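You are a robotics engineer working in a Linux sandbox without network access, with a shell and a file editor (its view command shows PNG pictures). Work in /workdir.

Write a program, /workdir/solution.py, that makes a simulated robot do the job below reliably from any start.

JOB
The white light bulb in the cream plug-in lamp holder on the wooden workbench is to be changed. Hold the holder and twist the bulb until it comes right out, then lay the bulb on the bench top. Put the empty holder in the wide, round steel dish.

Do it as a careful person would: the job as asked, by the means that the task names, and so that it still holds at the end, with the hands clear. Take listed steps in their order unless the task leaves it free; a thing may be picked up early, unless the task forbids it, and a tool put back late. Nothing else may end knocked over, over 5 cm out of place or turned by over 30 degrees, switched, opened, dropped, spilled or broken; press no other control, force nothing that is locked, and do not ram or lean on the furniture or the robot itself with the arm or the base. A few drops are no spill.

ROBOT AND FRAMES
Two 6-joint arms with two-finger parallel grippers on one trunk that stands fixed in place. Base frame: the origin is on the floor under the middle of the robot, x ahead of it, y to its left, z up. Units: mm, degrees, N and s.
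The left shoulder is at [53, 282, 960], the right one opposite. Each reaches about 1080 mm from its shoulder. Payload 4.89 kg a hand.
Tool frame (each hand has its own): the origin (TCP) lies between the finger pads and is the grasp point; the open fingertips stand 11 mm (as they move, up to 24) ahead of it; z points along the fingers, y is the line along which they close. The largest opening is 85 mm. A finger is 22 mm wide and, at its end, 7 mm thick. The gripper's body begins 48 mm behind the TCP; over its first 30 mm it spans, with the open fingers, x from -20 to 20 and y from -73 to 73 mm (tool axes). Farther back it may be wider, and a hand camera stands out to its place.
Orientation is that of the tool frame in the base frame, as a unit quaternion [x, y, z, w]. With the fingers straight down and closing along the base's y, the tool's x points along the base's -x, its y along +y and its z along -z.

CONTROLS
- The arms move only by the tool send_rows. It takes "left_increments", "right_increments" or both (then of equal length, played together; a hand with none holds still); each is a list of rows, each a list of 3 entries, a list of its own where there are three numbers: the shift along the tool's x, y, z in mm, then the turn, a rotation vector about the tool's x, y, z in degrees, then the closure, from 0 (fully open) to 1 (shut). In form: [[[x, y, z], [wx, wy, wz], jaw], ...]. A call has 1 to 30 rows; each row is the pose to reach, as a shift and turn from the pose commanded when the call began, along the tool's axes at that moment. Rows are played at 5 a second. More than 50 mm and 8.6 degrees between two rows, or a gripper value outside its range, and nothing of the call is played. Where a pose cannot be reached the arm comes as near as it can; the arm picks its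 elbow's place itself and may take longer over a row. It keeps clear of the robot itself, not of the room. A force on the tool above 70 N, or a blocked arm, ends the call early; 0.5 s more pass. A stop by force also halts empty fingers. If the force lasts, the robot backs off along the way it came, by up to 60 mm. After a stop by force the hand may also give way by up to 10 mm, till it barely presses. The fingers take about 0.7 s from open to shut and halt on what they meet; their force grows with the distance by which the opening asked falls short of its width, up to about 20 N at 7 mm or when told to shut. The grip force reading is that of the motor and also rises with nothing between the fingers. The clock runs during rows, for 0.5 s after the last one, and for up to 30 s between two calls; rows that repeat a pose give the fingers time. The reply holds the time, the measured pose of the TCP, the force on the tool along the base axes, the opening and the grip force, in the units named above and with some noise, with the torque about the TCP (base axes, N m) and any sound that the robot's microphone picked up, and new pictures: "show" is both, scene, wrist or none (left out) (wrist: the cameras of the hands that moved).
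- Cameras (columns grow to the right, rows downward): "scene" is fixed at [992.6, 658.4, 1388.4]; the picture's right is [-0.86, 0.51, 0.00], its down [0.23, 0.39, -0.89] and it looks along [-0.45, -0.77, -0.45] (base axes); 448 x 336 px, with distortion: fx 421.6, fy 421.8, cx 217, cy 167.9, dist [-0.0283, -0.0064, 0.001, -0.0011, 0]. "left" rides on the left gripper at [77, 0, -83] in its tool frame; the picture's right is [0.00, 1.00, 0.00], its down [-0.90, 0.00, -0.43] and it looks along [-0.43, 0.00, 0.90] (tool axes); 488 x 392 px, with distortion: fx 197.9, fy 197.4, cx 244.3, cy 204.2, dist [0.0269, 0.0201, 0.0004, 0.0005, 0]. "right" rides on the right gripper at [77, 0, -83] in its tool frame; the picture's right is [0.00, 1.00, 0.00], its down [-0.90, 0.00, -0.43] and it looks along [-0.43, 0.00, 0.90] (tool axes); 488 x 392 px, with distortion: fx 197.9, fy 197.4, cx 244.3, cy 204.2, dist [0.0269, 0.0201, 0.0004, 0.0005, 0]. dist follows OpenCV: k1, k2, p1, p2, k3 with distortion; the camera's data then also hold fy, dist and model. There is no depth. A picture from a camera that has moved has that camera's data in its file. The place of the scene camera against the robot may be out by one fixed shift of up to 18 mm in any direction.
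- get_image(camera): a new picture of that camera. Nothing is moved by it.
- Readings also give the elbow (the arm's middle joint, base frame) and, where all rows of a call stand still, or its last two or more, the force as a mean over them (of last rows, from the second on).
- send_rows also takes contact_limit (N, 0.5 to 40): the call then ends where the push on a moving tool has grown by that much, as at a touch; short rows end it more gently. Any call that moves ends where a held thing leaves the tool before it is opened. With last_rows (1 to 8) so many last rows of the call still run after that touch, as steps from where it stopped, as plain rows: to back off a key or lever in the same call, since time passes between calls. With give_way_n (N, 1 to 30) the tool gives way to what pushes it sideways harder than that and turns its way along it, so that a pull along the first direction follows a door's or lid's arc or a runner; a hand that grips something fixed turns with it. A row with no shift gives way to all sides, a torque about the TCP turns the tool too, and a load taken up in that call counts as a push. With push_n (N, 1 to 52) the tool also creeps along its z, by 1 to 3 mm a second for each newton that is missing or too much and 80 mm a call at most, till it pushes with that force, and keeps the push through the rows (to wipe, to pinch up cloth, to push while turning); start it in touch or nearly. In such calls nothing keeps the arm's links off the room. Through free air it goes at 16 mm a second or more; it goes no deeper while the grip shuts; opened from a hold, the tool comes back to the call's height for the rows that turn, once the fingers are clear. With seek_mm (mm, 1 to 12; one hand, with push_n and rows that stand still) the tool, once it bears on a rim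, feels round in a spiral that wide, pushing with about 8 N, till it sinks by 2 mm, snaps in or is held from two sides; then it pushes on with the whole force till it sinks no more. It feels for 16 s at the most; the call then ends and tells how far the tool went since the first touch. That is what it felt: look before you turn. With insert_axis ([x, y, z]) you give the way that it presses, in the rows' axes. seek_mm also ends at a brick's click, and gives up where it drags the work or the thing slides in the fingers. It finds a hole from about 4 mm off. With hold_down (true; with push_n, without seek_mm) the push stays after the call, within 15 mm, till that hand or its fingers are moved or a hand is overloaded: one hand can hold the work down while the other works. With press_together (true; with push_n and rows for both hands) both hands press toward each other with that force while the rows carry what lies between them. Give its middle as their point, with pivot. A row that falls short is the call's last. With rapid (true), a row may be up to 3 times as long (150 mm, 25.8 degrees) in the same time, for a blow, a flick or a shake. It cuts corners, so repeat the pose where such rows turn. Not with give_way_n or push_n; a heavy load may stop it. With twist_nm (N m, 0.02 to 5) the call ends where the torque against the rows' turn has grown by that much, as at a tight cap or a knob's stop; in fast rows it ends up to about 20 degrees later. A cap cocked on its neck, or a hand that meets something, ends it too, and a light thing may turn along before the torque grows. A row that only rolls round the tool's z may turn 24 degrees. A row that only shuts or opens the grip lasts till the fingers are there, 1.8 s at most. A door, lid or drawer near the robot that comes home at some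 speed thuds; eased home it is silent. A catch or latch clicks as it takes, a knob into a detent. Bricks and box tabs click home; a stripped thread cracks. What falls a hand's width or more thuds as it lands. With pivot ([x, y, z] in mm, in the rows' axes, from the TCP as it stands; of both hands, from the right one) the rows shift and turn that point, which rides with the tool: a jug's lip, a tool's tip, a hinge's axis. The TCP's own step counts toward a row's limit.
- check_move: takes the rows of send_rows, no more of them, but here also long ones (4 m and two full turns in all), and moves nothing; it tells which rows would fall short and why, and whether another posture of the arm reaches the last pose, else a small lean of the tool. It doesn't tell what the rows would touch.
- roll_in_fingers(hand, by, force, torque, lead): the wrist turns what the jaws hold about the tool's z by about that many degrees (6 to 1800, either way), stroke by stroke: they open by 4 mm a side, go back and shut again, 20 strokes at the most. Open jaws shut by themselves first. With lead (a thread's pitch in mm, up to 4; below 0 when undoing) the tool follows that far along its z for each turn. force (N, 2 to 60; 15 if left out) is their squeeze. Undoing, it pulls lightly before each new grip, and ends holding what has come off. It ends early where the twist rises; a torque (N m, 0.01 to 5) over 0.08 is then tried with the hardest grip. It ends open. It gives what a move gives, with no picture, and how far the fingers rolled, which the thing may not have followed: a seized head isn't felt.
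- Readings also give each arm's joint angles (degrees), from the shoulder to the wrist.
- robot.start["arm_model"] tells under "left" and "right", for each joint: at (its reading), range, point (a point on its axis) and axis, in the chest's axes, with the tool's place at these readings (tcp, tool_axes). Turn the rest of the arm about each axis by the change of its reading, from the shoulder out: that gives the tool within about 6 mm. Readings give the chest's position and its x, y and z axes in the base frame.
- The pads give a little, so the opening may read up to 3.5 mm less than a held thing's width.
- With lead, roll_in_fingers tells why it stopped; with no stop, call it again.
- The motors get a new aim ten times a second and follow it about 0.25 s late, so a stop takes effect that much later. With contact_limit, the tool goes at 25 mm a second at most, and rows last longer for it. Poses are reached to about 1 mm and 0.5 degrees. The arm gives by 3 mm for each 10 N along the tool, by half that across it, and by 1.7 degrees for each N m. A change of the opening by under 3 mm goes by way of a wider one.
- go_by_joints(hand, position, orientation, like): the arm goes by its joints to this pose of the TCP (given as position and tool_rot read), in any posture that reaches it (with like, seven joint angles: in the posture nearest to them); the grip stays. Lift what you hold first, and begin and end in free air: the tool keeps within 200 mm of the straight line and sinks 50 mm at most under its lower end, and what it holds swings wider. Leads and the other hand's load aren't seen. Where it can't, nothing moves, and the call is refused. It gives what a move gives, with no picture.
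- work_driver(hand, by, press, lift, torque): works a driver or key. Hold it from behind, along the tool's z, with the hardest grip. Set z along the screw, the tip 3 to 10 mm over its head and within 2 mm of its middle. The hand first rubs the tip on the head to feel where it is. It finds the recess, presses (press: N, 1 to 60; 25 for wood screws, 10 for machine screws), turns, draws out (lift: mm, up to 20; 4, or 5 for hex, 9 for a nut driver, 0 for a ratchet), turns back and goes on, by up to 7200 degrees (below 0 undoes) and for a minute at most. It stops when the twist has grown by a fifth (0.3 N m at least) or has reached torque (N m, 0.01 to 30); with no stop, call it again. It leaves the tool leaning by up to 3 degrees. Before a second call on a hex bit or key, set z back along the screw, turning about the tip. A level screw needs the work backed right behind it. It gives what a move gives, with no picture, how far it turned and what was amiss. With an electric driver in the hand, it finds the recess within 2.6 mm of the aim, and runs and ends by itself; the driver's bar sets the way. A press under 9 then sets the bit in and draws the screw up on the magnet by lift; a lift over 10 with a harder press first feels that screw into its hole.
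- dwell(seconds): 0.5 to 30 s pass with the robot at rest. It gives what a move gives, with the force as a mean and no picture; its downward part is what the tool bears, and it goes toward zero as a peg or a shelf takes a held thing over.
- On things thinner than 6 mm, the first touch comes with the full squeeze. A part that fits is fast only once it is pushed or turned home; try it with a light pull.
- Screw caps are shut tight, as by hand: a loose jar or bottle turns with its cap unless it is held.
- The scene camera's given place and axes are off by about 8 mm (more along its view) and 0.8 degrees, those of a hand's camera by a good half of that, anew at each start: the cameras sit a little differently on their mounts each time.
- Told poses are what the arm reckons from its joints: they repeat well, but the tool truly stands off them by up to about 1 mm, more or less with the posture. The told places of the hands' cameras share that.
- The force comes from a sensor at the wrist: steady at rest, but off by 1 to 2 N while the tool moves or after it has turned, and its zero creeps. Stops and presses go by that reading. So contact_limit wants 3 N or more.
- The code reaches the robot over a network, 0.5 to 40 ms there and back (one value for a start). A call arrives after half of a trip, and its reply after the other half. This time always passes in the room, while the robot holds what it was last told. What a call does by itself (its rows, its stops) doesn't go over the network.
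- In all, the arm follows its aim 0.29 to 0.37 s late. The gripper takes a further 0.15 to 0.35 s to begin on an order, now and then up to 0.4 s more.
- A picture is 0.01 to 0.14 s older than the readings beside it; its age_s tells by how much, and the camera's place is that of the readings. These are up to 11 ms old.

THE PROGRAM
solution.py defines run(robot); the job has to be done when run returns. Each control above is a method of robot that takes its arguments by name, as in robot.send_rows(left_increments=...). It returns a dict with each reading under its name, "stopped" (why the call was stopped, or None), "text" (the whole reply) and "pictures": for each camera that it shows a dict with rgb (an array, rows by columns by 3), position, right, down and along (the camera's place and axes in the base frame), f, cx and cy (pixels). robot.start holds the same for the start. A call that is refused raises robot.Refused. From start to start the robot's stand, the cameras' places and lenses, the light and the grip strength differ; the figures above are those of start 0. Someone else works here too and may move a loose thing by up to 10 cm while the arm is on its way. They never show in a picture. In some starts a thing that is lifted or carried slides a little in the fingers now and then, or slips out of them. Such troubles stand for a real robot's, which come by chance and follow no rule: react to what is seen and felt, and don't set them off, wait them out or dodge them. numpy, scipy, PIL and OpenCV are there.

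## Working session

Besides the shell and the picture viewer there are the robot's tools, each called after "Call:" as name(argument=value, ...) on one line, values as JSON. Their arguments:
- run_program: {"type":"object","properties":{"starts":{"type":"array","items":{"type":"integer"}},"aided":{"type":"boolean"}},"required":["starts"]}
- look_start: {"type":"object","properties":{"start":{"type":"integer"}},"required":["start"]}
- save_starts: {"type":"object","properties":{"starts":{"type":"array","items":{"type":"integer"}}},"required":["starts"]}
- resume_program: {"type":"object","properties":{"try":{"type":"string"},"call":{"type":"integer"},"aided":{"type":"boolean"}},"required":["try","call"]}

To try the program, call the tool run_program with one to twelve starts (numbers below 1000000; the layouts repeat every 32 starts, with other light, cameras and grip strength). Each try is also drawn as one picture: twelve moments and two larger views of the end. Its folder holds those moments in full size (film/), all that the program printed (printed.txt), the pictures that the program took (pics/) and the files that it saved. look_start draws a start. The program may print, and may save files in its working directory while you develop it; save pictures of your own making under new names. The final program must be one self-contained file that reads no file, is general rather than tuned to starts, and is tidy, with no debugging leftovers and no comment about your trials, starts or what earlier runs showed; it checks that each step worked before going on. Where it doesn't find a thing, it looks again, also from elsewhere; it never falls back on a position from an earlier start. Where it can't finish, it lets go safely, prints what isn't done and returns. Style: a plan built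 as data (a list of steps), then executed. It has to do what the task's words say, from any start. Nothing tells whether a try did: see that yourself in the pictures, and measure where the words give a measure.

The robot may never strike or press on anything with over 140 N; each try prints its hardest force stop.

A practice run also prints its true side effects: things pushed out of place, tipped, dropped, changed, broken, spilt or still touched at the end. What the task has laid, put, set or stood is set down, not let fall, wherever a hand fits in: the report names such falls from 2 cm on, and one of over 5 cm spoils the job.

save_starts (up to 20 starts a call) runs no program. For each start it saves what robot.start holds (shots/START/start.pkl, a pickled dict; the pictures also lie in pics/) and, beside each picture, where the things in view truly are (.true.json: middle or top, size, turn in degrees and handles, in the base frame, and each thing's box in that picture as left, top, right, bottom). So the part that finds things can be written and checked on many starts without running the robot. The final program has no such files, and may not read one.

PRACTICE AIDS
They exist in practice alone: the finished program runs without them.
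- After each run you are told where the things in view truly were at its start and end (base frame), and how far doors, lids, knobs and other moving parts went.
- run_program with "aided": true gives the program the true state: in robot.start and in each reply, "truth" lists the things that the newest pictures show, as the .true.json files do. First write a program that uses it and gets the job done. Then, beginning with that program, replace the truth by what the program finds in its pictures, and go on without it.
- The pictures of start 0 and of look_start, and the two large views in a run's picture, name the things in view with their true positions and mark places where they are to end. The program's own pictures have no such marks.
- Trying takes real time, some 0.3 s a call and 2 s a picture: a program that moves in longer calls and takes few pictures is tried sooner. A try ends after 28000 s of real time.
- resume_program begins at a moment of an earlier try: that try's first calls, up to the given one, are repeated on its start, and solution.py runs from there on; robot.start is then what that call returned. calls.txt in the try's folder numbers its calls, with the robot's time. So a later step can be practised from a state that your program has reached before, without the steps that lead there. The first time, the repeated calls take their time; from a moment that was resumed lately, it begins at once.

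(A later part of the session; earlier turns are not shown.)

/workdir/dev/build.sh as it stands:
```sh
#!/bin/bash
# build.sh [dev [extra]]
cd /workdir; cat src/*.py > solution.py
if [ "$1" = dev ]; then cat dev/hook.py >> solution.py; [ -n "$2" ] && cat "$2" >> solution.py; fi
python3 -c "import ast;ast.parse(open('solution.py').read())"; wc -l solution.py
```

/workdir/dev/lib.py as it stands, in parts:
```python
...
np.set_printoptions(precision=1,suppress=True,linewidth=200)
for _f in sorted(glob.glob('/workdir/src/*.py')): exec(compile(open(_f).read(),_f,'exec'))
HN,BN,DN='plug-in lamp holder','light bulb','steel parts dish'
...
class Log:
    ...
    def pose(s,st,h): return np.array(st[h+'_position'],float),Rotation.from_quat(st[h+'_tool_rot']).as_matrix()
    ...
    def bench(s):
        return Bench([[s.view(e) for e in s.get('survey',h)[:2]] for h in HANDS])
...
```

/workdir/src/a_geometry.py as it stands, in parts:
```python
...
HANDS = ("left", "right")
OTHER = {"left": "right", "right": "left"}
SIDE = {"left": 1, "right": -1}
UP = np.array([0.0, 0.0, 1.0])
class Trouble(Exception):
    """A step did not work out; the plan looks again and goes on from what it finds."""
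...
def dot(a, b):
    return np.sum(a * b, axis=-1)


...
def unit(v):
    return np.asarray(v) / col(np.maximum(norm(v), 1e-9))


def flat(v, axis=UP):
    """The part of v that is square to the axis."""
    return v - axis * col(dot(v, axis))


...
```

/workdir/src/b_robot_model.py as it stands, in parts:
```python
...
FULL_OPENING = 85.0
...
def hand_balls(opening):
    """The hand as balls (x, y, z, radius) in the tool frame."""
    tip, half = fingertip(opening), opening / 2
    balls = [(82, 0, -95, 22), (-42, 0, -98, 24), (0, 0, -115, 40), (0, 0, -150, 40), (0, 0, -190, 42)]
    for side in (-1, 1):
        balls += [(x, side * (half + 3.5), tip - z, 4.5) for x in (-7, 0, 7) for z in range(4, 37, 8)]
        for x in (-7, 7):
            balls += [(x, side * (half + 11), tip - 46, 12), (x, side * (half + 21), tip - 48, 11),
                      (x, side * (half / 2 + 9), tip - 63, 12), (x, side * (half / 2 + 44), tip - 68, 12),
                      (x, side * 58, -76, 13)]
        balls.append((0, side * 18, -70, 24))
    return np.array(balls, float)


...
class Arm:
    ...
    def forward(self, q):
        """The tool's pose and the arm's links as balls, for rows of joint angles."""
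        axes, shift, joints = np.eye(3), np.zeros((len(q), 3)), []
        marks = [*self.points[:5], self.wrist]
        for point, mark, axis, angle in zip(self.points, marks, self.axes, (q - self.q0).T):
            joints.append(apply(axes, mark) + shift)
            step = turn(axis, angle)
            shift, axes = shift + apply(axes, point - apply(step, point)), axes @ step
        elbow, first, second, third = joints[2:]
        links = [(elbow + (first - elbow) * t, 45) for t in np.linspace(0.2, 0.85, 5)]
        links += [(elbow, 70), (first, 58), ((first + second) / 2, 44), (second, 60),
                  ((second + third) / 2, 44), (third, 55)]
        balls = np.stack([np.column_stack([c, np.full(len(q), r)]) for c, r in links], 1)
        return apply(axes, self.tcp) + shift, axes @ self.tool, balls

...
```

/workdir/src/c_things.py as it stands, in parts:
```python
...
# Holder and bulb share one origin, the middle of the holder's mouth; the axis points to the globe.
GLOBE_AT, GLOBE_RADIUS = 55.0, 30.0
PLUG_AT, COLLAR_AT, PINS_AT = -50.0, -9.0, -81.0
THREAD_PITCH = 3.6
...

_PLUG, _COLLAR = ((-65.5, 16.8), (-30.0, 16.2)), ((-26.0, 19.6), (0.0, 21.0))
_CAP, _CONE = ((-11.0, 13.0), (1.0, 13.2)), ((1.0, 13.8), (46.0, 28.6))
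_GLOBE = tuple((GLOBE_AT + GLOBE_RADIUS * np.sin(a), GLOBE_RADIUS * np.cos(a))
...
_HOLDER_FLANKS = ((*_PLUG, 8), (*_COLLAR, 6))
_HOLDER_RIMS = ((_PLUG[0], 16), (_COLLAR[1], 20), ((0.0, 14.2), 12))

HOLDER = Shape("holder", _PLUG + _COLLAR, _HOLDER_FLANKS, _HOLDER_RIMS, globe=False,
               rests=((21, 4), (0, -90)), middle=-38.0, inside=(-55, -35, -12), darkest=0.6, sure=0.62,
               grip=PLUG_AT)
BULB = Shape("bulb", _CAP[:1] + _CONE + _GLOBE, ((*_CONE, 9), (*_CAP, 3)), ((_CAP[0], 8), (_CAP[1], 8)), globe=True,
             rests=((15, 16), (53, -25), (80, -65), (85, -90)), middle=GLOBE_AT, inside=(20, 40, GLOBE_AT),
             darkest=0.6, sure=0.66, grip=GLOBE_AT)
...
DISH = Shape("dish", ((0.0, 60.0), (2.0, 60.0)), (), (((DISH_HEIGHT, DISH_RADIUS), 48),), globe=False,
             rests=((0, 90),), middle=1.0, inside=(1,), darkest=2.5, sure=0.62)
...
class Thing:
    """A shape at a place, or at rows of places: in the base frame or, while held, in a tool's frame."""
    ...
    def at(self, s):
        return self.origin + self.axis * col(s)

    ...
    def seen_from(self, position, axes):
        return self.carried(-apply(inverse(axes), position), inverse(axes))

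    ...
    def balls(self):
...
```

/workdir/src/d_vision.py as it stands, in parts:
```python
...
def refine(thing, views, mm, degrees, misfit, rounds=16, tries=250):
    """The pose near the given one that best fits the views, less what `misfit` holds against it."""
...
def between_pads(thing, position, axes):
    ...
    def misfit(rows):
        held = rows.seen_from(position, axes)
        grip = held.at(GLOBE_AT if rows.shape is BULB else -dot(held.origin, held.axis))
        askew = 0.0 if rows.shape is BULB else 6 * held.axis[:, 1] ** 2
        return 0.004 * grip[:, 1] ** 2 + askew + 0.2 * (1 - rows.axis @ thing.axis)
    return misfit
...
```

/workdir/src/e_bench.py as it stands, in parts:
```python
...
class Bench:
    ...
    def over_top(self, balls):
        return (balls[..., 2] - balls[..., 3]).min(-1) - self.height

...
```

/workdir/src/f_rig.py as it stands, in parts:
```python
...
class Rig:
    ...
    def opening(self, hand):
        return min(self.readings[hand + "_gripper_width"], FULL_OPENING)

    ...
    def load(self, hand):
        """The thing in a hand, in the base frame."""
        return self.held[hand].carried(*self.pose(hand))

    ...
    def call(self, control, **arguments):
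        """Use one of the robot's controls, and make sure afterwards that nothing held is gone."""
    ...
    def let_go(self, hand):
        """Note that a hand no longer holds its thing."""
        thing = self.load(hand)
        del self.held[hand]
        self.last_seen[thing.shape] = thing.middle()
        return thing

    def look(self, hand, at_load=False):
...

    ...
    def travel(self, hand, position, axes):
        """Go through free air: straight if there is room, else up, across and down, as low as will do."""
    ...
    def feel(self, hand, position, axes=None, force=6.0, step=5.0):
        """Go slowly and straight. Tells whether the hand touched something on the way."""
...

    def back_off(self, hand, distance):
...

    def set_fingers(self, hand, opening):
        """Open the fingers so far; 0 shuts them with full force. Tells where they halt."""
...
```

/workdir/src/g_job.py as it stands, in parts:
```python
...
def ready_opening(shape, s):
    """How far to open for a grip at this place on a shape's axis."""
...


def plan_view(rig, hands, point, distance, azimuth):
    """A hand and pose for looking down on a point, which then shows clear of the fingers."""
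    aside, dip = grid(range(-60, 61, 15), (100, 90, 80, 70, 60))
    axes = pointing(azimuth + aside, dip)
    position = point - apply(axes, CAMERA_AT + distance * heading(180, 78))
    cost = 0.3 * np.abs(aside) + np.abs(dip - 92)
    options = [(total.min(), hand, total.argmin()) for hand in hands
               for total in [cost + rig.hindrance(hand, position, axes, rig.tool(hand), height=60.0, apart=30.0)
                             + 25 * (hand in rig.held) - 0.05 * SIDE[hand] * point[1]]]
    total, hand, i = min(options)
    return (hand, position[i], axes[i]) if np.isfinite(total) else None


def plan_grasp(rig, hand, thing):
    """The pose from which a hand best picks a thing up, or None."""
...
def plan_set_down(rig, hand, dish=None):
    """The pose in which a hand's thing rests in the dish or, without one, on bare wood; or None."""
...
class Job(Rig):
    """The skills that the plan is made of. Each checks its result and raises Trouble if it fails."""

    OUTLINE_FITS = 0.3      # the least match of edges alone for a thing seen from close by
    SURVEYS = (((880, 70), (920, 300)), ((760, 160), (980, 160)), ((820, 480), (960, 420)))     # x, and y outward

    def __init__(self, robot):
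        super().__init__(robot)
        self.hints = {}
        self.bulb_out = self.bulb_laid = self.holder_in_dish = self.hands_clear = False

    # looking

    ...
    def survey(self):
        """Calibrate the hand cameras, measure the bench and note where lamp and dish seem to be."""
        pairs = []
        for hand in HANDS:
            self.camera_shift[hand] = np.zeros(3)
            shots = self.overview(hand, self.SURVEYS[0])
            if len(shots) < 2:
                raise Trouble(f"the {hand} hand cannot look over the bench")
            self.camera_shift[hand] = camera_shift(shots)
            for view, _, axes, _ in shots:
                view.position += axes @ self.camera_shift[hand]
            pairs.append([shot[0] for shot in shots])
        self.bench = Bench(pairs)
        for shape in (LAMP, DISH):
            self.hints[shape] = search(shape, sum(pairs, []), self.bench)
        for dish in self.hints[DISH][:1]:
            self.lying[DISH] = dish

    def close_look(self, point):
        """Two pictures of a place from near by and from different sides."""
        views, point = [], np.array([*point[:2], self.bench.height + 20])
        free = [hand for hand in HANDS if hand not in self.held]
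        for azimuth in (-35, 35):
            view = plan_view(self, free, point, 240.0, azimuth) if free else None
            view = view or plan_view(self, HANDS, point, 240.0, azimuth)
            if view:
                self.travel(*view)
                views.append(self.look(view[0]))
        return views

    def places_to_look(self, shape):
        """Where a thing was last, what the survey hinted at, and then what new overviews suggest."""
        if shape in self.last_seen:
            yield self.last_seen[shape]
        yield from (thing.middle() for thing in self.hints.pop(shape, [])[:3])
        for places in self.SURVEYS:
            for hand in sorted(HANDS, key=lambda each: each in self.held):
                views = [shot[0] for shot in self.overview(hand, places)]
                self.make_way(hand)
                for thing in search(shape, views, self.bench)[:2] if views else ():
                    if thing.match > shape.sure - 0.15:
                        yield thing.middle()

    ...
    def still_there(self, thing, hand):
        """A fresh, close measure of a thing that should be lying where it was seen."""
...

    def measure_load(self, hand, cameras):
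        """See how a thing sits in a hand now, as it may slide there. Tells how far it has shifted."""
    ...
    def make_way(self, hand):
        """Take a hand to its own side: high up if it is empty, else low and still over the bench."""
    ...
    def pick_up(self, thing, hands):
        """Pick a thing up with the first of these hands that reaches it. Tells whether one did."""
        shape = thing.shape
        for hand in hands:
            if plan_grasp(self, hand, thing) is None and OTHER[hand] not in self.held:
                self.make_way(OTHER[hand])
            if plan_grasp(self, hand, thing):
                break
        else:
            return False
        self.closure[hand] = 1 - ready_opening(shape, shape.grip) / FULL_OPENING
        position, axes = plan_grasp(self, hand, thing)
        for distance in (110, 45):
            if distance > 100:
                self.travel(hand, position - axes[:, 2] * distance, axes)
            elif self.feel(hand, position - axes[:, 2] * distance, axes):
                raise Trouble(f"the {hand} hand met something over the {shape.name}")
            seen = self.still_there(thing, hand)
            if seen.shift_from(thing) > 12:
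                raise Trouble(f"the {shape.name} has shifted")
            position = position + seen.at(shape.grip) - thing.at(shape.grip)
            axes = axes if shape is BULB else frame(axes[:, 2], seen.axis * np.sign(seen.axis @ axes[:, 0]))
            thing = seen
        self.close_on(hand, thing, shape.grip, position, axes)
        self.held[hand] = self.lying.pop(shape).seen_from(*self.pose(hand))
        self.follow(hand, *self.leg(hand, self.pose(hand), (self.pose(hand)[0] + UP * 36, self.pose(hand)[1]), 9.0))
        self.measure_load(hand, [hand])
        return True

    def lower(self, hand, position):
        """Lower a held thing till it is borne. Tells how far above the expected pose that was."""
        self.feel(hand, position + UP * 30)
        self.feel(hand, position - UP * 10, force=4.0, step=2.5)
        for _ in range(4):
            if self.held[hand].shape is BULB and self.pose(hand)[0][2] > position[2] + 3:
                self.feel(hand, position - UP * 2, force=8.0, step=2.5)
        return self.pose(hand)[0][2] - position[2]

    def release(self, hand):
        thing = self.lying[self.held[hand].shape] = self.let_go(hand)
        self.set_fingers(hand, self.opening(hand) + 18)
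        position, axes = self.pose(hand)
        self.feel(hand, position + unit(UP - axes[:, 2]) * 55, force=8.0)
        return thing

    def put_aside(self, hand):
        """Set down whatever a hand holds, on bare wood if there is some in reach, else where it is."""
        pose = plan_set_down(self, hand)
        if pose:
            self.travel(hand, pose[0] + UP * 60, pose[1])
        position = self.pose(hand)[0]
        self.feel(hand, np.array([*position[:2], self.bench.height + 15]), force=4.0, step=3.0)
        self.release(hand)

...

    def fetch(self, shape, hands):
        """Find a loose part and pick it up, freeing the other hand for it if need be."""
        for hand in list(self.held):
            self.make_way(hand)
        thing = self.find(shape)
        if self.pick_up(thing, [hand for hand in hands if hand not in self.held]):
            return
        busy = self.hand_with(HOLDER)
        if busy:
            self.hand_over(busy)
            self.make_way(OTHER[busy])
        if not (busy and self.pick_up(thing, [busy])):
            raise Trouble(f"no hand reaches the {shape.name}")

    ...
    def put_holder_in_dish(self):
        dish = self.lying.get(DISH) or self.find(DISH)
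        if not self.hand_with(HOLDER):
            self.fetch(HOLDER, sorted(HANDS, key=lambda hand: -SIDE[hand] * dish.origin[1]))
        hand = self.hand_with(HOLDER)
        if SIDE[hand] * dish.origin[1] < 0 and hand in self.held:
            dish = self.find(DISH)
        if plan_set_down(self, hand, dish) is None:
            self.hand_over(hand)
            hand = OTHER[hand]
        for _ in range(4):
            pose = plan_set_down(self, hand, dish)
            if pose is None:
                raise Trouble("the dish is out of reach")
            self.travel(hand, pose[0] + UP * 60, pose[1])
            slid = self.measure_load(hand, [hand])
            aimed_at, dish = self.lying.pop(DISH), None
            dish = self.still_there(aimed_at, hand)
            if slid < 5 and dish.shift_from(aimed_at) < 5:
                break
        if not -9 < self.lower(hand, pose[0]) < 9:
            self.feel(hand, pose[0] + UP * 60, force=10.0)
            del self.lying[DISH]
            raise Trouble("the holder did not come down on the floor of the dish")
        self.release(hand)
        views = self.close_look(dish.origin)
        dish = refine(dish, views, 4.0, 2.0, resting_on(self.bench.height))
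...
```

```bash
cd /workdir && python3 - <<'E'
def sub(p,a,b,n=1):
    s=open('/workdir/src/'+p).read(); assert a in s,(p,a); open('/workdir/src/'+p,'w').write(s.replace(a,b))
def between(p,a,b,new):
    s=open('/workdir/src/'+p).read(); i=s.index(a); j=s.index(b,i); open('/workdir/src/'+p,'w').write(s[:i]+new+s[j:])
sub('c_things.py',"GLOBE_AT, GLOBE_RADIUS = 55.0, 30.0","GLOBE_AT, GLOBE_RADIUS = 54.5, 30.0")
sub('c_things.py',"((-65.5, 16.8), (-30.0, 16.2)), ((-26.0, 19.6), (0.0, 21.0))","((-63.5, 16.9), (-30.0, 16.6)), ((-26.0, 19.9), (0.0, 20.8))")
sub('c_things.py',"((-11.0, 13.0), (1.0, 13.2)), ((1.0, 13.8), (46.0, 28.6))","((-10.5, 12.5), (5.0, 12.8)), ((5.1, 14.0), (45.0, 28.2))")
sub('c_things.py',"((0.0, 14.2), 12))","((0.0, 13.6), 12))")
sub('c_things.py',"_CAP[:1] + _CONE + _GLOBE","_CAP + _CONE + _GLOBE")
sub('c_things.py',"((*_CONE, 9), (*_CAP, 3)), ((_CAP[0], 8), (_CAP[1], 8))","((*_CONE, 9), (*_CAP, 4)), ((_CAP[0], 10), (_CONE[0], 10))")
sub('d_vision.py','''        grip = held.at(GLOBE_AT if rows.shape is BULB else -dot(held.origin, held.axis))
        askew = 0.0 if rows.shape is BULB else 6 * held.axis[:, 1] ** 2
        return 0.004 * grip[:, 1] ** 2 + askew + 0.2 * (1 - rows.axis @ thing.axis)''','''        turned = 1 - rows.axis @ thing.axis
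        if rows.shape is BULB:      # its own hand's camera sees little but the globe
            return 0.004 * held.at(GLOBE_AT)[:, 1] ** 2 + 20 * turned
        return 0.004 * held.at(-dot(held.origin, held.axis))[:, 1] ** 2 + 6 * held.axis[:, 1] ** 2 + 0.2 * turned''')
sub('e_bench.py','''        return (balls[..., 2] - balls[..., 3]).min(-1) - self.height''','''        """The least room under these balls; the larger, and so rougher, ones get some extra."""
        radius = balls[..., 3] + np.clip(0.6 * (balls[..., 3] - 10), 0, 10) * (balls[..., 3] > GLOBE_RADIUS)
        return (balls[..., 2] - radius).min(-1) - self.height''')
sub('e_bench.py','''        """The least room under these balls; the larger, and so rougher, ones get some extra."""
        radius = balls[..., 3] + np.clip(0.6 * (balls[..., 3] - 10), 0, 10) * (balls[..., 3] > GLOBE_RADIUS)
        return (balls[..., 2] - radius).min(-1) - self.height''','''        return (balls[..., 2] - balls[..., 3]).min(-1) - self.height''')
sub('b_robot_model.py',"balls = [(82, 0, -95, 22), (-42, 0, -98, 24), (0, 0, -115, 40)","balls = [(84, 0, -95, 27), (-42, 0, -98, 28), (0, 0, -115, 42)")
sub('b_robot_model.py',"(0, 0, -150, 40), (0, 0, -190, 42)]\n    for side","(0, 0, -150, 42), (0, 0, -190, 44)]\n    for side")
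sub('b_robot_model.py',"""[(elbow, 70), (first, 58), ((first + second) / 2, 44), (second, 60),
                  ((second + third) / 2, 44), (third, 55)]""","""[(elbow, 75), (first, 68), ((first + second) / 2, 48), (second, 70),
                  ((second + third) / 2, 48), (third, 65)]""")
sub('g_job.py',"SURVEYS = (((880, 70), (920, 300))","SURVEYS = (((850, 70), (890, 300))")
sub('g_job.py','''        for dish in self.hints[DISH][:1]:
            self.lying[DISH] = dish
''','''        for dish in self.hints[DISH][:1]:
            if dish.match > DISH.sure:
                self.lying[DISH] = dish
''')
between('g_job.py','    def close_look(','    def places_to_look','''    def close_look(self, point):
        """Pictures of a place from near by and from two sides, by a free hand if one gets there."""
        views, point = [], np.array([*point[:2], self.bench.height + 20])
        for hands in ([hand for hand in HANDS if hand not in self.held], list(self.held)):
            for azimuth in (-35, 35):
                view = plan_view(self, hands, point, 240.0, azimuth)
                if view:
                    self.travel(*view)
                    views.append(self.look(view[0]))
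            if views:
                break
        return views

''')
sub('g_job.py','''    total, hand, i = min(options)
''','''    total, hand, i = min(options, default=(np.inf, None, None))
''')
sub('g_job.py','''                             + 25 * (hand in rig.held) - 0.05 * SIDE[hand] * point[1]]]''','''                             - 0.05 * SIDE[hand] * point[1]]]''')
between('g_job.py','        for hand in hands:\n            if plan_grasp','        for distance in (110, 45)','''        for hand in hands:
            if OTHER[hand] not in self.held:
                self.make_way(OTHER[hand])
            grasp = plan_grasp(self, hand, thing)
            if grasp:
                break
        else:
            return False
        self.closure[hand] = 1 - ready_opening(shape, shape.grip) / FULL_OPENING
        position, axes = grasp
''')
between('g_job.py','    def lower(self','    def put_aside','''    def lower(self, hand, position):
        """Lower a held thing till it is borne. Tells how far above the expected pose that was."""
        thing = self.load(hand)
        # A bulb lands on its cap, and its globe then comes down in an arc round that.
        way = UP - 0.4 * flat(thing.axis) * (thing.shape is BULB)
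        self.feel(hand, position + way * 30)
        self.feel(hand, position - way * 10, force=4.0, step=2.5)
        for _ in range(3):
            if thing.shape is BULB and self.pose(hand)[0][2] > position[2] + 4:
                self.feel(hand, position - way * 3, force=8.0, step=2.5)
        return self.pose(hand)[0][2] - position[2]

    def release(self, hand):
        thing = self.let_go(hand)
        self.lying[thing.shape] = thing
        self.set_fingers(hand, self.opening(hand) + 18)
        position, axes = self.pose(hand)
        self.feel(hand, position + unit(UP - axes[:, 2]) * 55, force=8.0)

''')
between('g_job.py','        for _ in range(4):\n            self.call("roll_in','    def fetch(','''        in_turner = lamp.seen_from(*self.pose(turner))
        for _ in range(3):
            reply = self.call("roll_in_fingers", hand=turner, by=-1080, force=20, lead=-THREAD_PITCH)
            if self.set_fingers(turner, 0) < GLOBE_RADIUS or "come off" in reply["text"]:
                break
        drawn = self.opening(turner) > GLOBE_RADIUS and not self.back_off(turner, 28) \\
            and self.opening(turner) > GLOBE_RADIUS
        if not drawn:
            self.set_fingers(turner, FULL_OPENING)
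            self.back_off(turner, 60)
            views = [self.look(hand, at_load=True) for hand in HANDS]
            bulb = refine(Thing(BULB, lamp.at(3), lamp.axis), views, 4.0, 3.0, lambda rows: 0.0)
            if bulb.match > self.OUTLINE_FITS:
                raise Trouble("the bulb is still in the holder")
        self.bulb_out, self.last_seen[BULB] = True, lamp.at(GLOBE_AT)
        self.held[keeper].shape = HOLDER
        if not drawn:
            raise Trouble("the bulb is neither in the holder nor in the hand")
        self.held[turner] = Thing(BULB, in_turner.origin, np.array([0.0, 0.0, -1.0]))
        for hand in HANDS:
            self.measure_load(hand, [hand])

''')
between('g_job.py','        if SIDE[hand] * dish.origin[1] < 0 and','        if plan_set_down(self, hand, dish) is None','')
sub('g_job.py','''            aimed_at, dish = self.lying.pop(DISH), None
            dish = self.still_there(aimed_at, hand)
''','''            aimed_at = self.lying.pop(DISH)
            dish = self.still_there(aimed_at, hand)
''')
E
dev/build.sh dev
```

```text
1419 solution.py
```

Call:
run_program(starts=[13], aided=true)

```text
start 13: the program ran to its end; ended at 258 s after 91 calls; force stops 0; side effects: none; picture: runs/011_start13/film.png
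truly, at the start (base frame, mm): plug-in lamp holder middle [973.0, 133.0, 901.0], turned 56.0 degrees; steel parts dish middle [930.0, -200.0, 901.0], turned 0.0 degrees
truly, at the end (base frame, mm): plug-in lamp holder middle [928.0, -196.0, 912.0], turned 97.0 degrees; steel parts dish middle [930.0, -200.0, 901.0], turned 0.0 degrees; order card middle [843.0, -350.0, 880.0], turned -96.0 degrees; order card middle [868.0, -510.0, 880.0], turned -86.0 degrees; light bulb middle [871.0, 216.0, 905.0], turned 18.0 degrees; ink pad middle [998.0, -380.0, 888.0], turned 0.0 degrees; rubber stamp middle [998.0, -510.0, 919.0], turned -85.0 degrees; bare pine moulding middle [1013.0, 350.0, 888.0], turned 90.0 degrees
truly, parts that move: glass cleaner trigger turns from 0 (shut) to 20 (open) degrees: -0 at the start, -0 to -0 on the way, -0 at the end; vice jaw slides from 0 (shut) to 80 (open) mm: -0 at the start, -0 to -0 on the way, -0 at the end; vice screw bar turns from 0 (shut) to 200 (open) degrees: -0 at the start, -0 to -0 on the way, -0 at the end; parcel scale tare button slides from 0 (shut) to 2 (open) mm: -0 at the start, -0 to -0 on the way, -0 at the end
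twist the bulb right out: the lamp is gone from the left hand
recover: there is no free way for the left hand
Done: the bulb lies on the bench top and the empty holder is in the dish.
```

```bash
cd /workdir && cat > dev/sh.sh <<'E'
#!/bin/bash
# sh.sh run [from-line] : compact log
tail -n +${2:-1} /workdir/runs/$1/full.txt | sed -e "s/('s dish[^)]*), //; s/the force on the tool changed.*/TOUCH/; s/stopped in row/row/; s/ send / /; s/  */ /g; s/\[ /[/g; s/\. / /g; s/\.0//g" | cut -c1-${3:-190}
E
chmod +x dev/sh.sh; dev/sh.sh 011_start13 12
```

```text
 14.3 SEARCH 5.3s lamp m=0.68 at [971.4 132 898.7] az -91 sl 16 err [-1.6 -1 -2.3] | lamp m=0.64 at [1060 53.8 898.3] az -172 sl 16 err [87 -79.2 -2.7] | lamp m=0.54 at [992 -48.1 911.6] az 
 14.3 SEARCH 0.4s dish m=0.79 at [927.8 -198.4 900.5] az 6 sl 90 err [-2.2 1.6 -0.5] | dish m=0.52 at [844.9 -328.9 901.5] az -97 sl 90 err [-85.1 -128.9 0.5] | dish m=0.43 at [993.7 -365.3 
 14.3 OK
 14.3 STEP take the lamp by its holder bench 878
 24.8 #9 take_lamp/find/close_look/travel left 12 [927.2 70.9 1043.8] z [4 -3 -9.] w 85.2 q [10 50 44 121 78 -22.] F [2.2, 1.9, 0.6] 
 24.8 #10 PIC 4 take_lamp/find/close_look left [('holder', [973, 133, 901], 77), ('t bulb', [974, 60, 918], 77)]
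 27.9 #11 take_lamp/find/close_look/travel left 11 [918.5 36.2 1043.2] z [5 0 -9.] w 85.2 q [19 54 36 118 102 21.] F [1.3, 1.9, 1] 
 27.9 #12 PIC 5 take_lamp/find/close_look left [('holder', [973, 133, 901], 77), ('t bulb', [974, 60, 918], 77)]
 27.9 SEARCH 1.2s lamp m=0.81 at [971.7 132.7 900.7] az -89 sl 14 err [-1.3 -0.3 -0.3] | lamp m=0.55 at [1003.8 -42.3 898.2] az 110 sl 16 err [30.8 -175.3 -2.8] | lamp m=0.50 at [1058.9 63.3
 32 #13 take_lamp/pick_up/make_way/travel right 10 [679.9 -399.7 1178.2] z [-0 0 -10.] w 85.2 q [-11 16 66 82 90 -11.] F [0.4, 0.2, -0.3] 
 32 PLAN plan_grasp 0.9s [967.7 146.7 913.2]
 38.5 #14 take_lamp/pick_up/travel left 21 [940 176.2 1015.6] z [2 -3 -9.] w 53.2 q [3 54 36 105 76 98.] F [-1, -1.9, -0.7] 
 38.5 #15 PIC 6 take_lamp/pick_up/still_there left [('holder', [973, 133, 901], 77), ('t bulb', [974, 60, 918], 77)]
 38.5 FIT lamp m=0.54 at [972.7 134 901.8] az -89 sl 12 err [-0.3 1 0.8]
 42.4 #16 take_lamp/pick_up/feel left 14 [958 160.3 956.5] z [2 -3 -9.] w 53.2 q [4 59 34 109 76 99.] F [-0.3, 0.3, -0.2] 
 42.4 #17 PIC 7 take_lamp/pick_up/still_there left [('holder', [973, 133, 901], 77), ('t bulb', [974, 60, 918], 77)]
 42.4 FIT lamp m=0.54 at [972.7 134.6 899.4] az -89 sl 14 err [-0.3 1.6 -1.6]
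 45.6 #18 take_lamp/pick_up/close_on/feel left 11 [968.1 148.9 911.9] z [2 -3 -9.] w 53.2 q [5 63 33 112 76 99.] F [1.1, -0.1, 0.4] 
 47.5 #19 take_lamp/pick_up/close_on/set_fingers left 3 [968.1 148.9 912 ] z [2 -3 -9.] w 32.4 q [5 63 33 112 76 99.] F [0.4, -0.1, 0.3] 
 49.4 #20 take_lamp/pick_up left 6 [968.3 149 948.2] z [2 -3 -9.] w 19.6 q [5 62 29 107 76 99.] F [0.6, -0.6, -0.4] 
 49.4 #21 PIC 8 take_lamp/pick_up/measure_load left [('holder', [977, 132, 903], 78), ('t bulb', [983, 59, 918], 78)]
 49.4 FIT lamp m=0.37 at [975.8 132.7 919.1] az -86 sl 9 err [-1.2 0.7 16.1]
 49.4 FIT lamp m=0.44 at [977.7 134.1 901.3] az -85 sl 12 err [0.7 2.1 -1.7]
 49.4 OK
 49.4 STEP twist the bulb right out bench 878
 50.5 #22 twist_bulb_out/make_way/travel right 4 [680 -399.6 1178.2] z [-0 0 -10.] w 85.2 q [-11 16 66 82 90 -11.] F [0.2, -0.3, -0.2] row 1 (left hand): the held thing left the tool; the co
 50.5 TROUBLE
 50.5 STEP recover bench 878
 53 #23 dwel recover right 0 [680 -399.6 1178.2] z [-0 0 -10.] w 85.2 q [-11 16 66 82 90 -11.] F [0, 0, 0] 
 53 TROUBLE
 53 STEP take the lamp by its holder bench 878
 59.2 #24 take_lamp/find/close_look/travel left 26 [878.7 91.1 1122.7] z [4 -3 -9.] w 85.2 q [10 41 46 112 78 9.] F [2.4, 2.2, 0.5] 
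 62.1 #25 take_lamp/find/close_look/travel left 11 [942.7 71.8 1043 ] z [4 -3 -9.] w 85.2 q [10 53 38 119 78 -22.] F [2.8, 3.4, 1.8] 
 62.1 #26 PIC 9 take_lamp/find/close_look left [('holder', [977, 132, 901], 77), ('t bulb', [984, 60, 918], 77)]
 65.3 #27 take_lamp/find/close_look/travel left 11 [933.2 37.9 1043.5] z [5 0 -9.] w 85.2 q [18 57 31 116 101 21.] F [2.6, 3.2, 2.2] 
 65.3 #28 PIC 10 take_lamp/find/close_look left [('holder', [977, 132, 901], 77), ('t bulb', [984, 60, 918], 77)]
 65.3 SEARCH 1.5s lamp m=0.80 at [976.7 131.9 900.7] az -85 sl 14 err [-0.3 -0.1 -0.3] | lamp m=0.54 at [1073.4 65.4 901.4] az -144 sl 12 err [96.4 -66.6 0.4] | lamp m=0.51 at [1004.8 -47.7 
 68.5 #29 take_lamp/pick_up/make_way/travel right 4 [679.9 -399.6 1178.2] z [0 -0 -10.] w 85.2 q [-10 16 66 82 90 -11.] F [-0.1, 0, -0.4] 
 68.5 PLAN plan_grasp 1.1s [972.7 145 910.5]
 75.1 #30 take_lamp/pick_up/travel left 21 [946.1 174.2 1013.4] z [2 -3 -9.] w 53.2 q [3 55 33 104 75 102.] F [0.7, -0.5, -0.5] 
 75.1 #31 PIC 11 take_lamp/pick_up/still_there left [('holder', [977, 132, 901], 77), ('t bulb', [984, 60, 918], 77)]
 75.1 FIT lamp m=0.57 at [977.4 132.8 902.1] az -84 sl 12 err [0.4 0.8 1.1]
 79.1 #32 take_lamp/pick_up/feel left 14 [962.9 158 953.8] z [2 -3 -9.] w 53.2 q [4 60 32 108 76 103.] F [-0.5, 0.5, 0.1] 
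 79.1 #33 PIC 12 take_lamp/pick_up/still_there left [('holder', [977, 132, 901], 77), ('t bulb', [984, 60, 918], 77)]
 79.1 FIT lamp m=0.53 at [977.6 133.8 899.4] az -85 sl 14 err [0.6 1.8 -1.6]
 82.4 #34 take_lamp/pick_up/close_on/feel left 11 [973.1 147.1 908.9] z [2 -3 -9.] w 53.2 q [5 64 30 110 76 103.] F [0.3, 0, -0.2] 
 84.3 #35 take_lamp/pick_up/close_on/set_fingers left 3 [973.1 147.2 909.1] z [2 -3 -9.] w 32.4 q [5 64 30 110 76 103.] F [0.5, 0, 0.3] 
 86.2 #36 take_lamp/pick_up left 6 [973.2 147.3 944.7] z [2 -3 -9.] w 32.4 q [5 64 26 106 76 103.] F [0.4, 0.1, -1] 
 86.2 #37 PIC 13 take_lamp/pick_up/measure_load left [('holder', [977, 132, 936], 77), ('t bulb', [984, 60, 953], 77)]
 86.2 FIT lamp m=0.52 at [977.4 133.4 936.1] az -85 sl 15 err [0.4 1.4 0.1]
 86.2 FIT lamp m=0.51 at [977.4 133.5 936 ] az -85 sl 14 err [0.4 1.5 -0 ]
 86.2 OK
 86.2 STEP twist the bulb right out bench 878
 88.2 #38 twist_bulb_out/make_way/travel right 4 [680 -399.7 1178.2] z [-0 0 -10.] w 85.2 q [-11 16 66 82 90 -11.] F [-0.2, 0, -0.7] 
 88.2 PLAN plan_twisting 0.6s [931.9 299.1 947.5]
 91.7 #39 twist_bulb_out/travel left 12 [932.3 299.8 947.3] z [1 -5 -8.] w 32 q [-10 53 47 104 57 61.] F [0.5, -0.4, -1.3] 
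 91.7 #40 PIC 14 twist_bulb_out/measure_load left [('holder', [930, 283, 942], 69), ('t bulb', [903, 219, 968], 69)]
 91.7 FIT lamp m=0.56 at [930.7 284.3 940.9] az -113 sl 21 err [0.7 1.3 -1.1]
 91.7 FIT lamp m=0.55 at [930.7 284.3 940.9] az -113 sl 21 err [0.7 1.3 -1.1]
 91.7 PLAN plan_twisting 0.4s [931.8 299.1 947.3]
 94.1 #41 twist_bulb_out/travel left 4 [931.3 298.8 947.9] z [1 -6 -8.] w 32 q [-10 54 45 101 55 60.] F [0.7, -0.7, -1.9] 
 94.1 #42 PIC 15 twist_bulb_out/measure_load left [('holder', [929, 282, 944], 66), ('t bulb', [902, 219, 973], 66)]
 94.1 FIT lamp m=0.56 at [929.3 282.7 942.5] az -114 sl 24 err [0.3 0.7 -1.5]
 94.1 FIT lamp m=0.56 at [929.3 282.7 942.4] az -114 sl 24 err [0.3 0.7 -1.6]
 100.3 #43 twist_bulb_out/travel right 26 [858.9 111.1 1015.6] z [4 8 -5.] w 85.2 q [16 54 59 166 51 143.] F [-0.7, -0.9, 1.8] 
 101.8 #44 twist_bulb_out/travel right 4 [871.8 153.4 1004.6] z [4 8 -4.] w 85.2 q [18 63 48 167 47 156.] F [-0.5, -0.1, 1.7] 
 101.8 #45 PIC 16 twist_bulb_out/measure_load left [('holder', [929, 282, 943], 66), ('t bulb', [902, 219, 973], 66)]
 101.8 #46 PIC 17 twist_bulb_out/measure_load right [('holder', [929, 282, 943], 66), ('t bulb', [902, 219, 973], 66)]
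 101.8 FIT lamp m=0.43 at [929.1 284.5 945.4] az -113 sl 21 err [0.1 2.5 2.4]
 101.8 FIT lamp m=0.42 at [929.1 284.4 945.6] az -113 sl 21 err [0.1 2.4 2.6]
 106.2 #47 twist_bulb_out/close_on/feel right 14 [895 202.6 979.5] z [4 9 -4.] w 85.2 q [20 75 28 164 48 159.] F [-0.2, -0.2, 0] 
 108.1 #48 twist_bulb_out/close_on/set_fingers right 3 [894.6 202.5 979.7] z [4 9 -4.] w 59.1 q [20 75 28 164 47 159.] F [-1.9, -0.8, 0.1] 
 148.6 #49 roll twist_bulb_out right 0 [887.9 190.2 981.5] z [4 9 -4.] w 59.1 q [20 72 34 167 47 -152.] F [1.4, 0.6, -4.7] it has come off its thread and is still held 
 149.9 #50 twist_bulb_out/set_fingers right 3 [887.9 190.2 981.4] z [4 9 -4.] w 59.1 q [20 72 34 167 47 -152.] F [1.5, 0.5, -4.7] 
 152 #51 twist_bulb_out/back_off/feel right 7 [877.7 165.5 991.3] z [4 9 -4.] w 59.1 q [18 67 43 170 46 -152.] F [0.5, -0.1, 0.1] 
 152 #52 PIC 18 twist_bulb_out/measure_load left [('holder', [928, 280, 944], 68), ('t bulb', [886, 183, 985], 70)]
 152 FIT holder m=0.48 at [929.3 281.8 941.2] az -112 sl 20 err [1.3 1.8 -2.8]
 152 FIT holder m=0.48 at [929.2 281.8 941.2] az -112 sl 20 err [1.2 1.8 -2.8]
 152 #53 PIC 19 twist_bulb_out/measure_load right [('holder', [928, 280, 944], 68), ('t bulb', [886, 183, 985], 70)]
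 152 FIT bulb m=0.54 at [882.9 181.9 984.8] az -114 sl 20 err [-3.1 -1.1 -0.2]
 152 FIT bulb m=0.49 at [883.4 187.7 980.5] az -113 sl 20 err [-2.6 4.7 -4.5]
 152 OK
 152 STEP lay the bulb on the bench top bench 878
 155.8 #54 lay_bulb/make_way/travel left 12 [930.8 450.5 948.2] z [1 -6 -8.] w 32 q [-20 57 38 89 55 48.] F [0.2, -0.8, -1.4] 
 155.8 PLAN plan_set_down 0.3s [865.3 197.6 908.7]
 162 #55 lay_bulb/travel right 26 [872.4 179.1 982 ] z [3 8 -5.] w 59.1 q [19 67 40 156 45 -28.] F [-0.9, -0.4, 0.5] 
 167.9 #56 lay_bulb/travel right 26 [866.7 194.2 971.2] z [2 8 -6.] w 59.1 q [20 69 31 138 45 100.] F [-0.9, -0.8, 3.4] 
 170.4 #57 lay_bulb/travel right 9 [865.3 197.7 968.1] z [1 8 -6.] w 59.1 q [20 70 28 134 44 135.] F [-1, -0.5, 4.5] 
 170.4 #58 PIC 20 lay_bulb/measure_load right [('holder', [928, 433, 944], 68), ('t bulb', [868, 214, 957], 56)]
 170.4 FIT bulb m=0.57 at [867 213.9 955.1] az -99 sl 34 err [-1 -0.1 -1.9]
 170.4 FIT bulb m=0.56 at [867 213.9 955.1] az -99 sl 34 err [-1 -0.1 -1.9]
 173.1 #59 lay_bulb/lower/feel right 8 [866.7 207 939 ] z [1 8 -6.] w 59.1 q [20 73 26 136 45 136.] F [-0.1, 0.5, -0.5] 
 176.7 #60 lay_bulb/lower/feel right 18 [865.7 196.7 909.8] z [1 8 -6.] w 59.1 q [20 73 31 140 44 135.] F [-0.1, 0.2, 1.7] row 15 (right hand): TOUCH
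 178.4 #61 lay_bulb/release/set_fingers right 3 [865.6 197.9 909.2] z [1 8 -6.] w 77.6 q [20 73 30 139 45 135.] F [0, 0, 0.2] 
 181.7 #62 lay_bulb/release/feel right 13 [861.5 172.8 957.9] z [1 8 -6.] w 77.6 q [18 66 37 138 44 133.] F [0.4, 0.2, -0.2] 
 187.6 #63 lay_bulb/find/close_look/travel right 26 [814.5 187.3 1040.6] z [5 1 -9.] w 77.6 q [33 62 22 111 100 25.] F [1.6, 0, -3.3] 
 188.9 #64 lay_bulb/find/close_look/travel right 3 [813.5 187.4 1042.7] z [5 1 -9.] w 77.6 q [34 62 22 112 102 21.] F [1.3, 0.2, -2.9] 
 188.9 #65 PIC 21 lay_bulb/find/close_look right [('holder', [928, 433, 944], 68), ('t bulb', [871, 216, 905], 74)]
 191.5 #66 lay_bulb/find/close_look/travel right 8 [821.6 167 1043.1] z [4 3 -9.] w 77.6 q [29 56 34 119 87 -6.] F [1.2, 0.1, -3.1] 
 191.5 #67 PIC 22 lay_bulb/find/close_look right [('holder', [928, 433, 944], 68), ('t bulb', [871, 216, 905], 74)]
 191.5 SEARCH 1.1s bulb m=0.90 at [885 202.5 903.7] az -162 sl 20 err [14 -13.5 -1.3] | bulb m=0.84 at [870 215.3 905.2] az -98 sl 16 err [-1 -0.7 0.2] | bulb m=0.69 at [855.4 205.8 920.9] a
 191.5 OK
 191.5 STEP put the holder in the dish bench 878
 191.5 PLAN plan_set_down 0.6s None
 198.9 #68 put_holder_in_dish/hand_over/make_way/travel right 23 [680.3 -399.7 1177 ] z [0 0 -10.] w 85.2 q [-11 16 67 83 90 -11.] F [1, 0.3, -2.1] 
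 198.9 PLAN plan_hand_over 0.9s [935.6 176.2 961.8]
 204.5 #69 put_holder_in_dish/hand_over/travel left 20 [935.5 176.3 961.8] z [1 -7 -7.] w 32 q [-4 58 41 102 44 13.] F [1.2, 0.7, -1.1] 
 204.5 #70 PIC 23 put_holder_in_dish/hand_over/measure_load left [('holder', [925, 164, 954], 89), ('t bulb', [871, 216, 905], 74)]
 204.5 FIT holder m=0.51 at [927.1 163.5 953.3] az -158 sl -1 err [2.1 -0.5 -0.7]
 204.5 FIT holder m=0.41 at [932.1 151.1 935.8] az -159 sl -2 err [7.1 -12.9 -18.2]
 210.4 #71 put_holder_in_dish/hand_over/travel right 22 [884.3 92.3 1000.3] z [2 8 -6.] w 61.2 q [14 59 41 130 46 14.] F [0.1, -1, -2.5] 
 210.4 #72 PIC 24 put_holder_in_dish/hand_over/measure_load left [('holder', [925, 164, 954], 89), ('t bulb', [871, 216, 905], 74)]
 210.4 #73 PIC 25 put_holder_in_dish/hand_over/measure_load right [('holder', [925, 164, 954], 89), ('t bulb', [871, 216, 905], 74)]
 210.4 FIT holder m=0.47 at [924.8 164.4 954.7] az -160 sl -0 err [-0.2 0.4 0.7]
 210.4 FIT holder m=0.47 at [924.8 164.4 954.7] az -160 sl -0 err [-0.2 0.4 0.7]
 214.8 #74 put_holder_in_dish/hand_over/close_on/feel right 15 [894.5 148 959.4] z [2 7 -6.] w 61.2 q [17 69 29 130 49 20.] F [-0.1, -0.2, 0.4] 
 216.7 #75 put_holder_in_dish/hand_over/close_on/set_fingers right 3 [894.4 148.1 959.7] z [2 7 -6.] w 42 q [17 69 29 130 49 20.] F [-0.4, -0.1, 0.2] 
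 218.4 #76 put_holder_in_dish/hand_over/set_fingers left 3 [935.6 176.5 961.6] z [1 -7 -7.] w 54.3 q [-4 58 41 102 44 13.] F [1.4, 0.4, -1.4] 
 221.7 #77 put_holder_in_dish/hand_over/back_off/feel left 13 [930.4 219.2 1003.2] z [1 -7 -7.] w 54.9 q [-7 55 40 95 44 9.] F [-0.4, 0.4, -0.1] 
 226.1 #78 put_holder_in_dish/hand_over/make_way/travel left 15 [680 400.3 1177.8] z [-0 -0 -10.] w 85.2 q [-11 16 66 82 90 -11.] F [-0.2, 1, 2.2] 
 226.1 PLAN plan_set_down 1s [899 -203.5 928.3]
 232.4 #79 put_holder_in_dish/travel right 23 [898.6 -204.1 990.2] z [2 0 -10.] w 41.6 q [5 50 44 103 90 -5.] F [0.8, 0.8, -0.2] 
 232.4 #80 PIC 26 put_holder_in_dish/measure_load right [('holder', [929, -200, 974], 73), ('t bulb', [871, 216, 905], 74)]
 232.4 FIT holder m=0.61 at [928.6 -199.1 973.9] az -170 sl 17 err [-0.4 0.9 -0.1]
 232.4 FIT holder m=0.61 at [928.6 -199.1 973.9] az -170 sl 17 err [-0.4 0.9 -0.1]
 232.4 #81 PIC 27 put_holder_in_dish/still_there right [('holder', [929, -200, 973], 73), ('t bulb', [871, 216, 905], 74)]
 232.4 FIT dish m=0.72 at [929.7 -198.6 900.9] az -9 sl 90 err [-0.3 1.4 -0.1]
 235.3 #82 put_holder_in_dish/lower/feel right 8 [898.9 -202.6 957.8] z [2 0 -10.] w 41.6 q [6 50 47 107 90 -4.] F [-0.2, 0, 0] 
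 238.5 #83 put_holder_in_dish/lower/feel right 17 [899.5 -203.2 932 ] z [2 0 -10.] w 41.6 q [5 51 50 111 90 -5.] F [-0.1, 0.1, -0.9] row 13 (right hand): TOUCH
 240.4 #84 put_holder_in_dish/release/set_fingers right 3 [899.5 -203.2 932.1] z [2 0 -10.] w 60.1 q [5 51 50 111 90 -5.] F [0.1, 0.2, -0.4] 
 243.5 #85 put_holder_in_dish/release/feel right 12 [894.7 -204.3 987 ] z [2 0 -10.] w 60.1 q [5 49 46 105 90 -5.] F [0.1, 0, -0.8] 
 246.7 #86 put_holder_in_dish/close_look/travel right 12 [908.1 -183.2 1050.2] z [3 -2 -9.] w 60.1 q [11 51 35 100 104 44.] F [0.4, 0.2, 0.2] 
 246.7 #87 PIC 28 put_holder_in_dish/close_look right [('holder', [928, -196, 912], 84), ('t bulb', [871, 216, 905], 74)]
 250.8 #88 put_holder_in_dish/close_look/travel right 16 [907.9 -214.1 1049.4] z [3 2 -9.] w 60.1 q [2 45 47 108 79 -31.] F [0, 0, -0.7] 
 250.8 #89 PIC 29 put_holder_in_dish/close_look right [('holder', [928, -196, 912], 84), ('t bulb', [871, 216, 905], 74)]
 250.8 FIT dish m=0.64 at [928.8 -199.2 901.1] az -50 sl 90 err [-1.2 0.8 0.1]
 250.8 SEARCH 1.8s holder m=0.68 at [926.9 -196.5 912.7] az -170 sl 6 err [-1.1 -0.5 0.7] | holder m=0.40 at [933.6 -229.1 902.8] az 17 sl -9 err [5.6 -33.1 -9.2] | holder m=0.38 at [917.3 -
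 250.8 OK
 250.8 STEP take the hands clear bench 878
 254.1 #90 withdraw/make_way/travel left 4 [680 400.4 1177.8] z [-0 -0 -10.] w 85.2 q [-11 16 66 82 90 -11.] F [-0.3, 1.2, 2.3] 
 258.2 #91 withdraw/make_way/travel right 14 [680.3 -400.3 1178 ] z [0 0 -10.] w 85.2 q [-11 16 67 83 90 -11.] F [0.1, 0.3, 0] 
 258.2 OK
```

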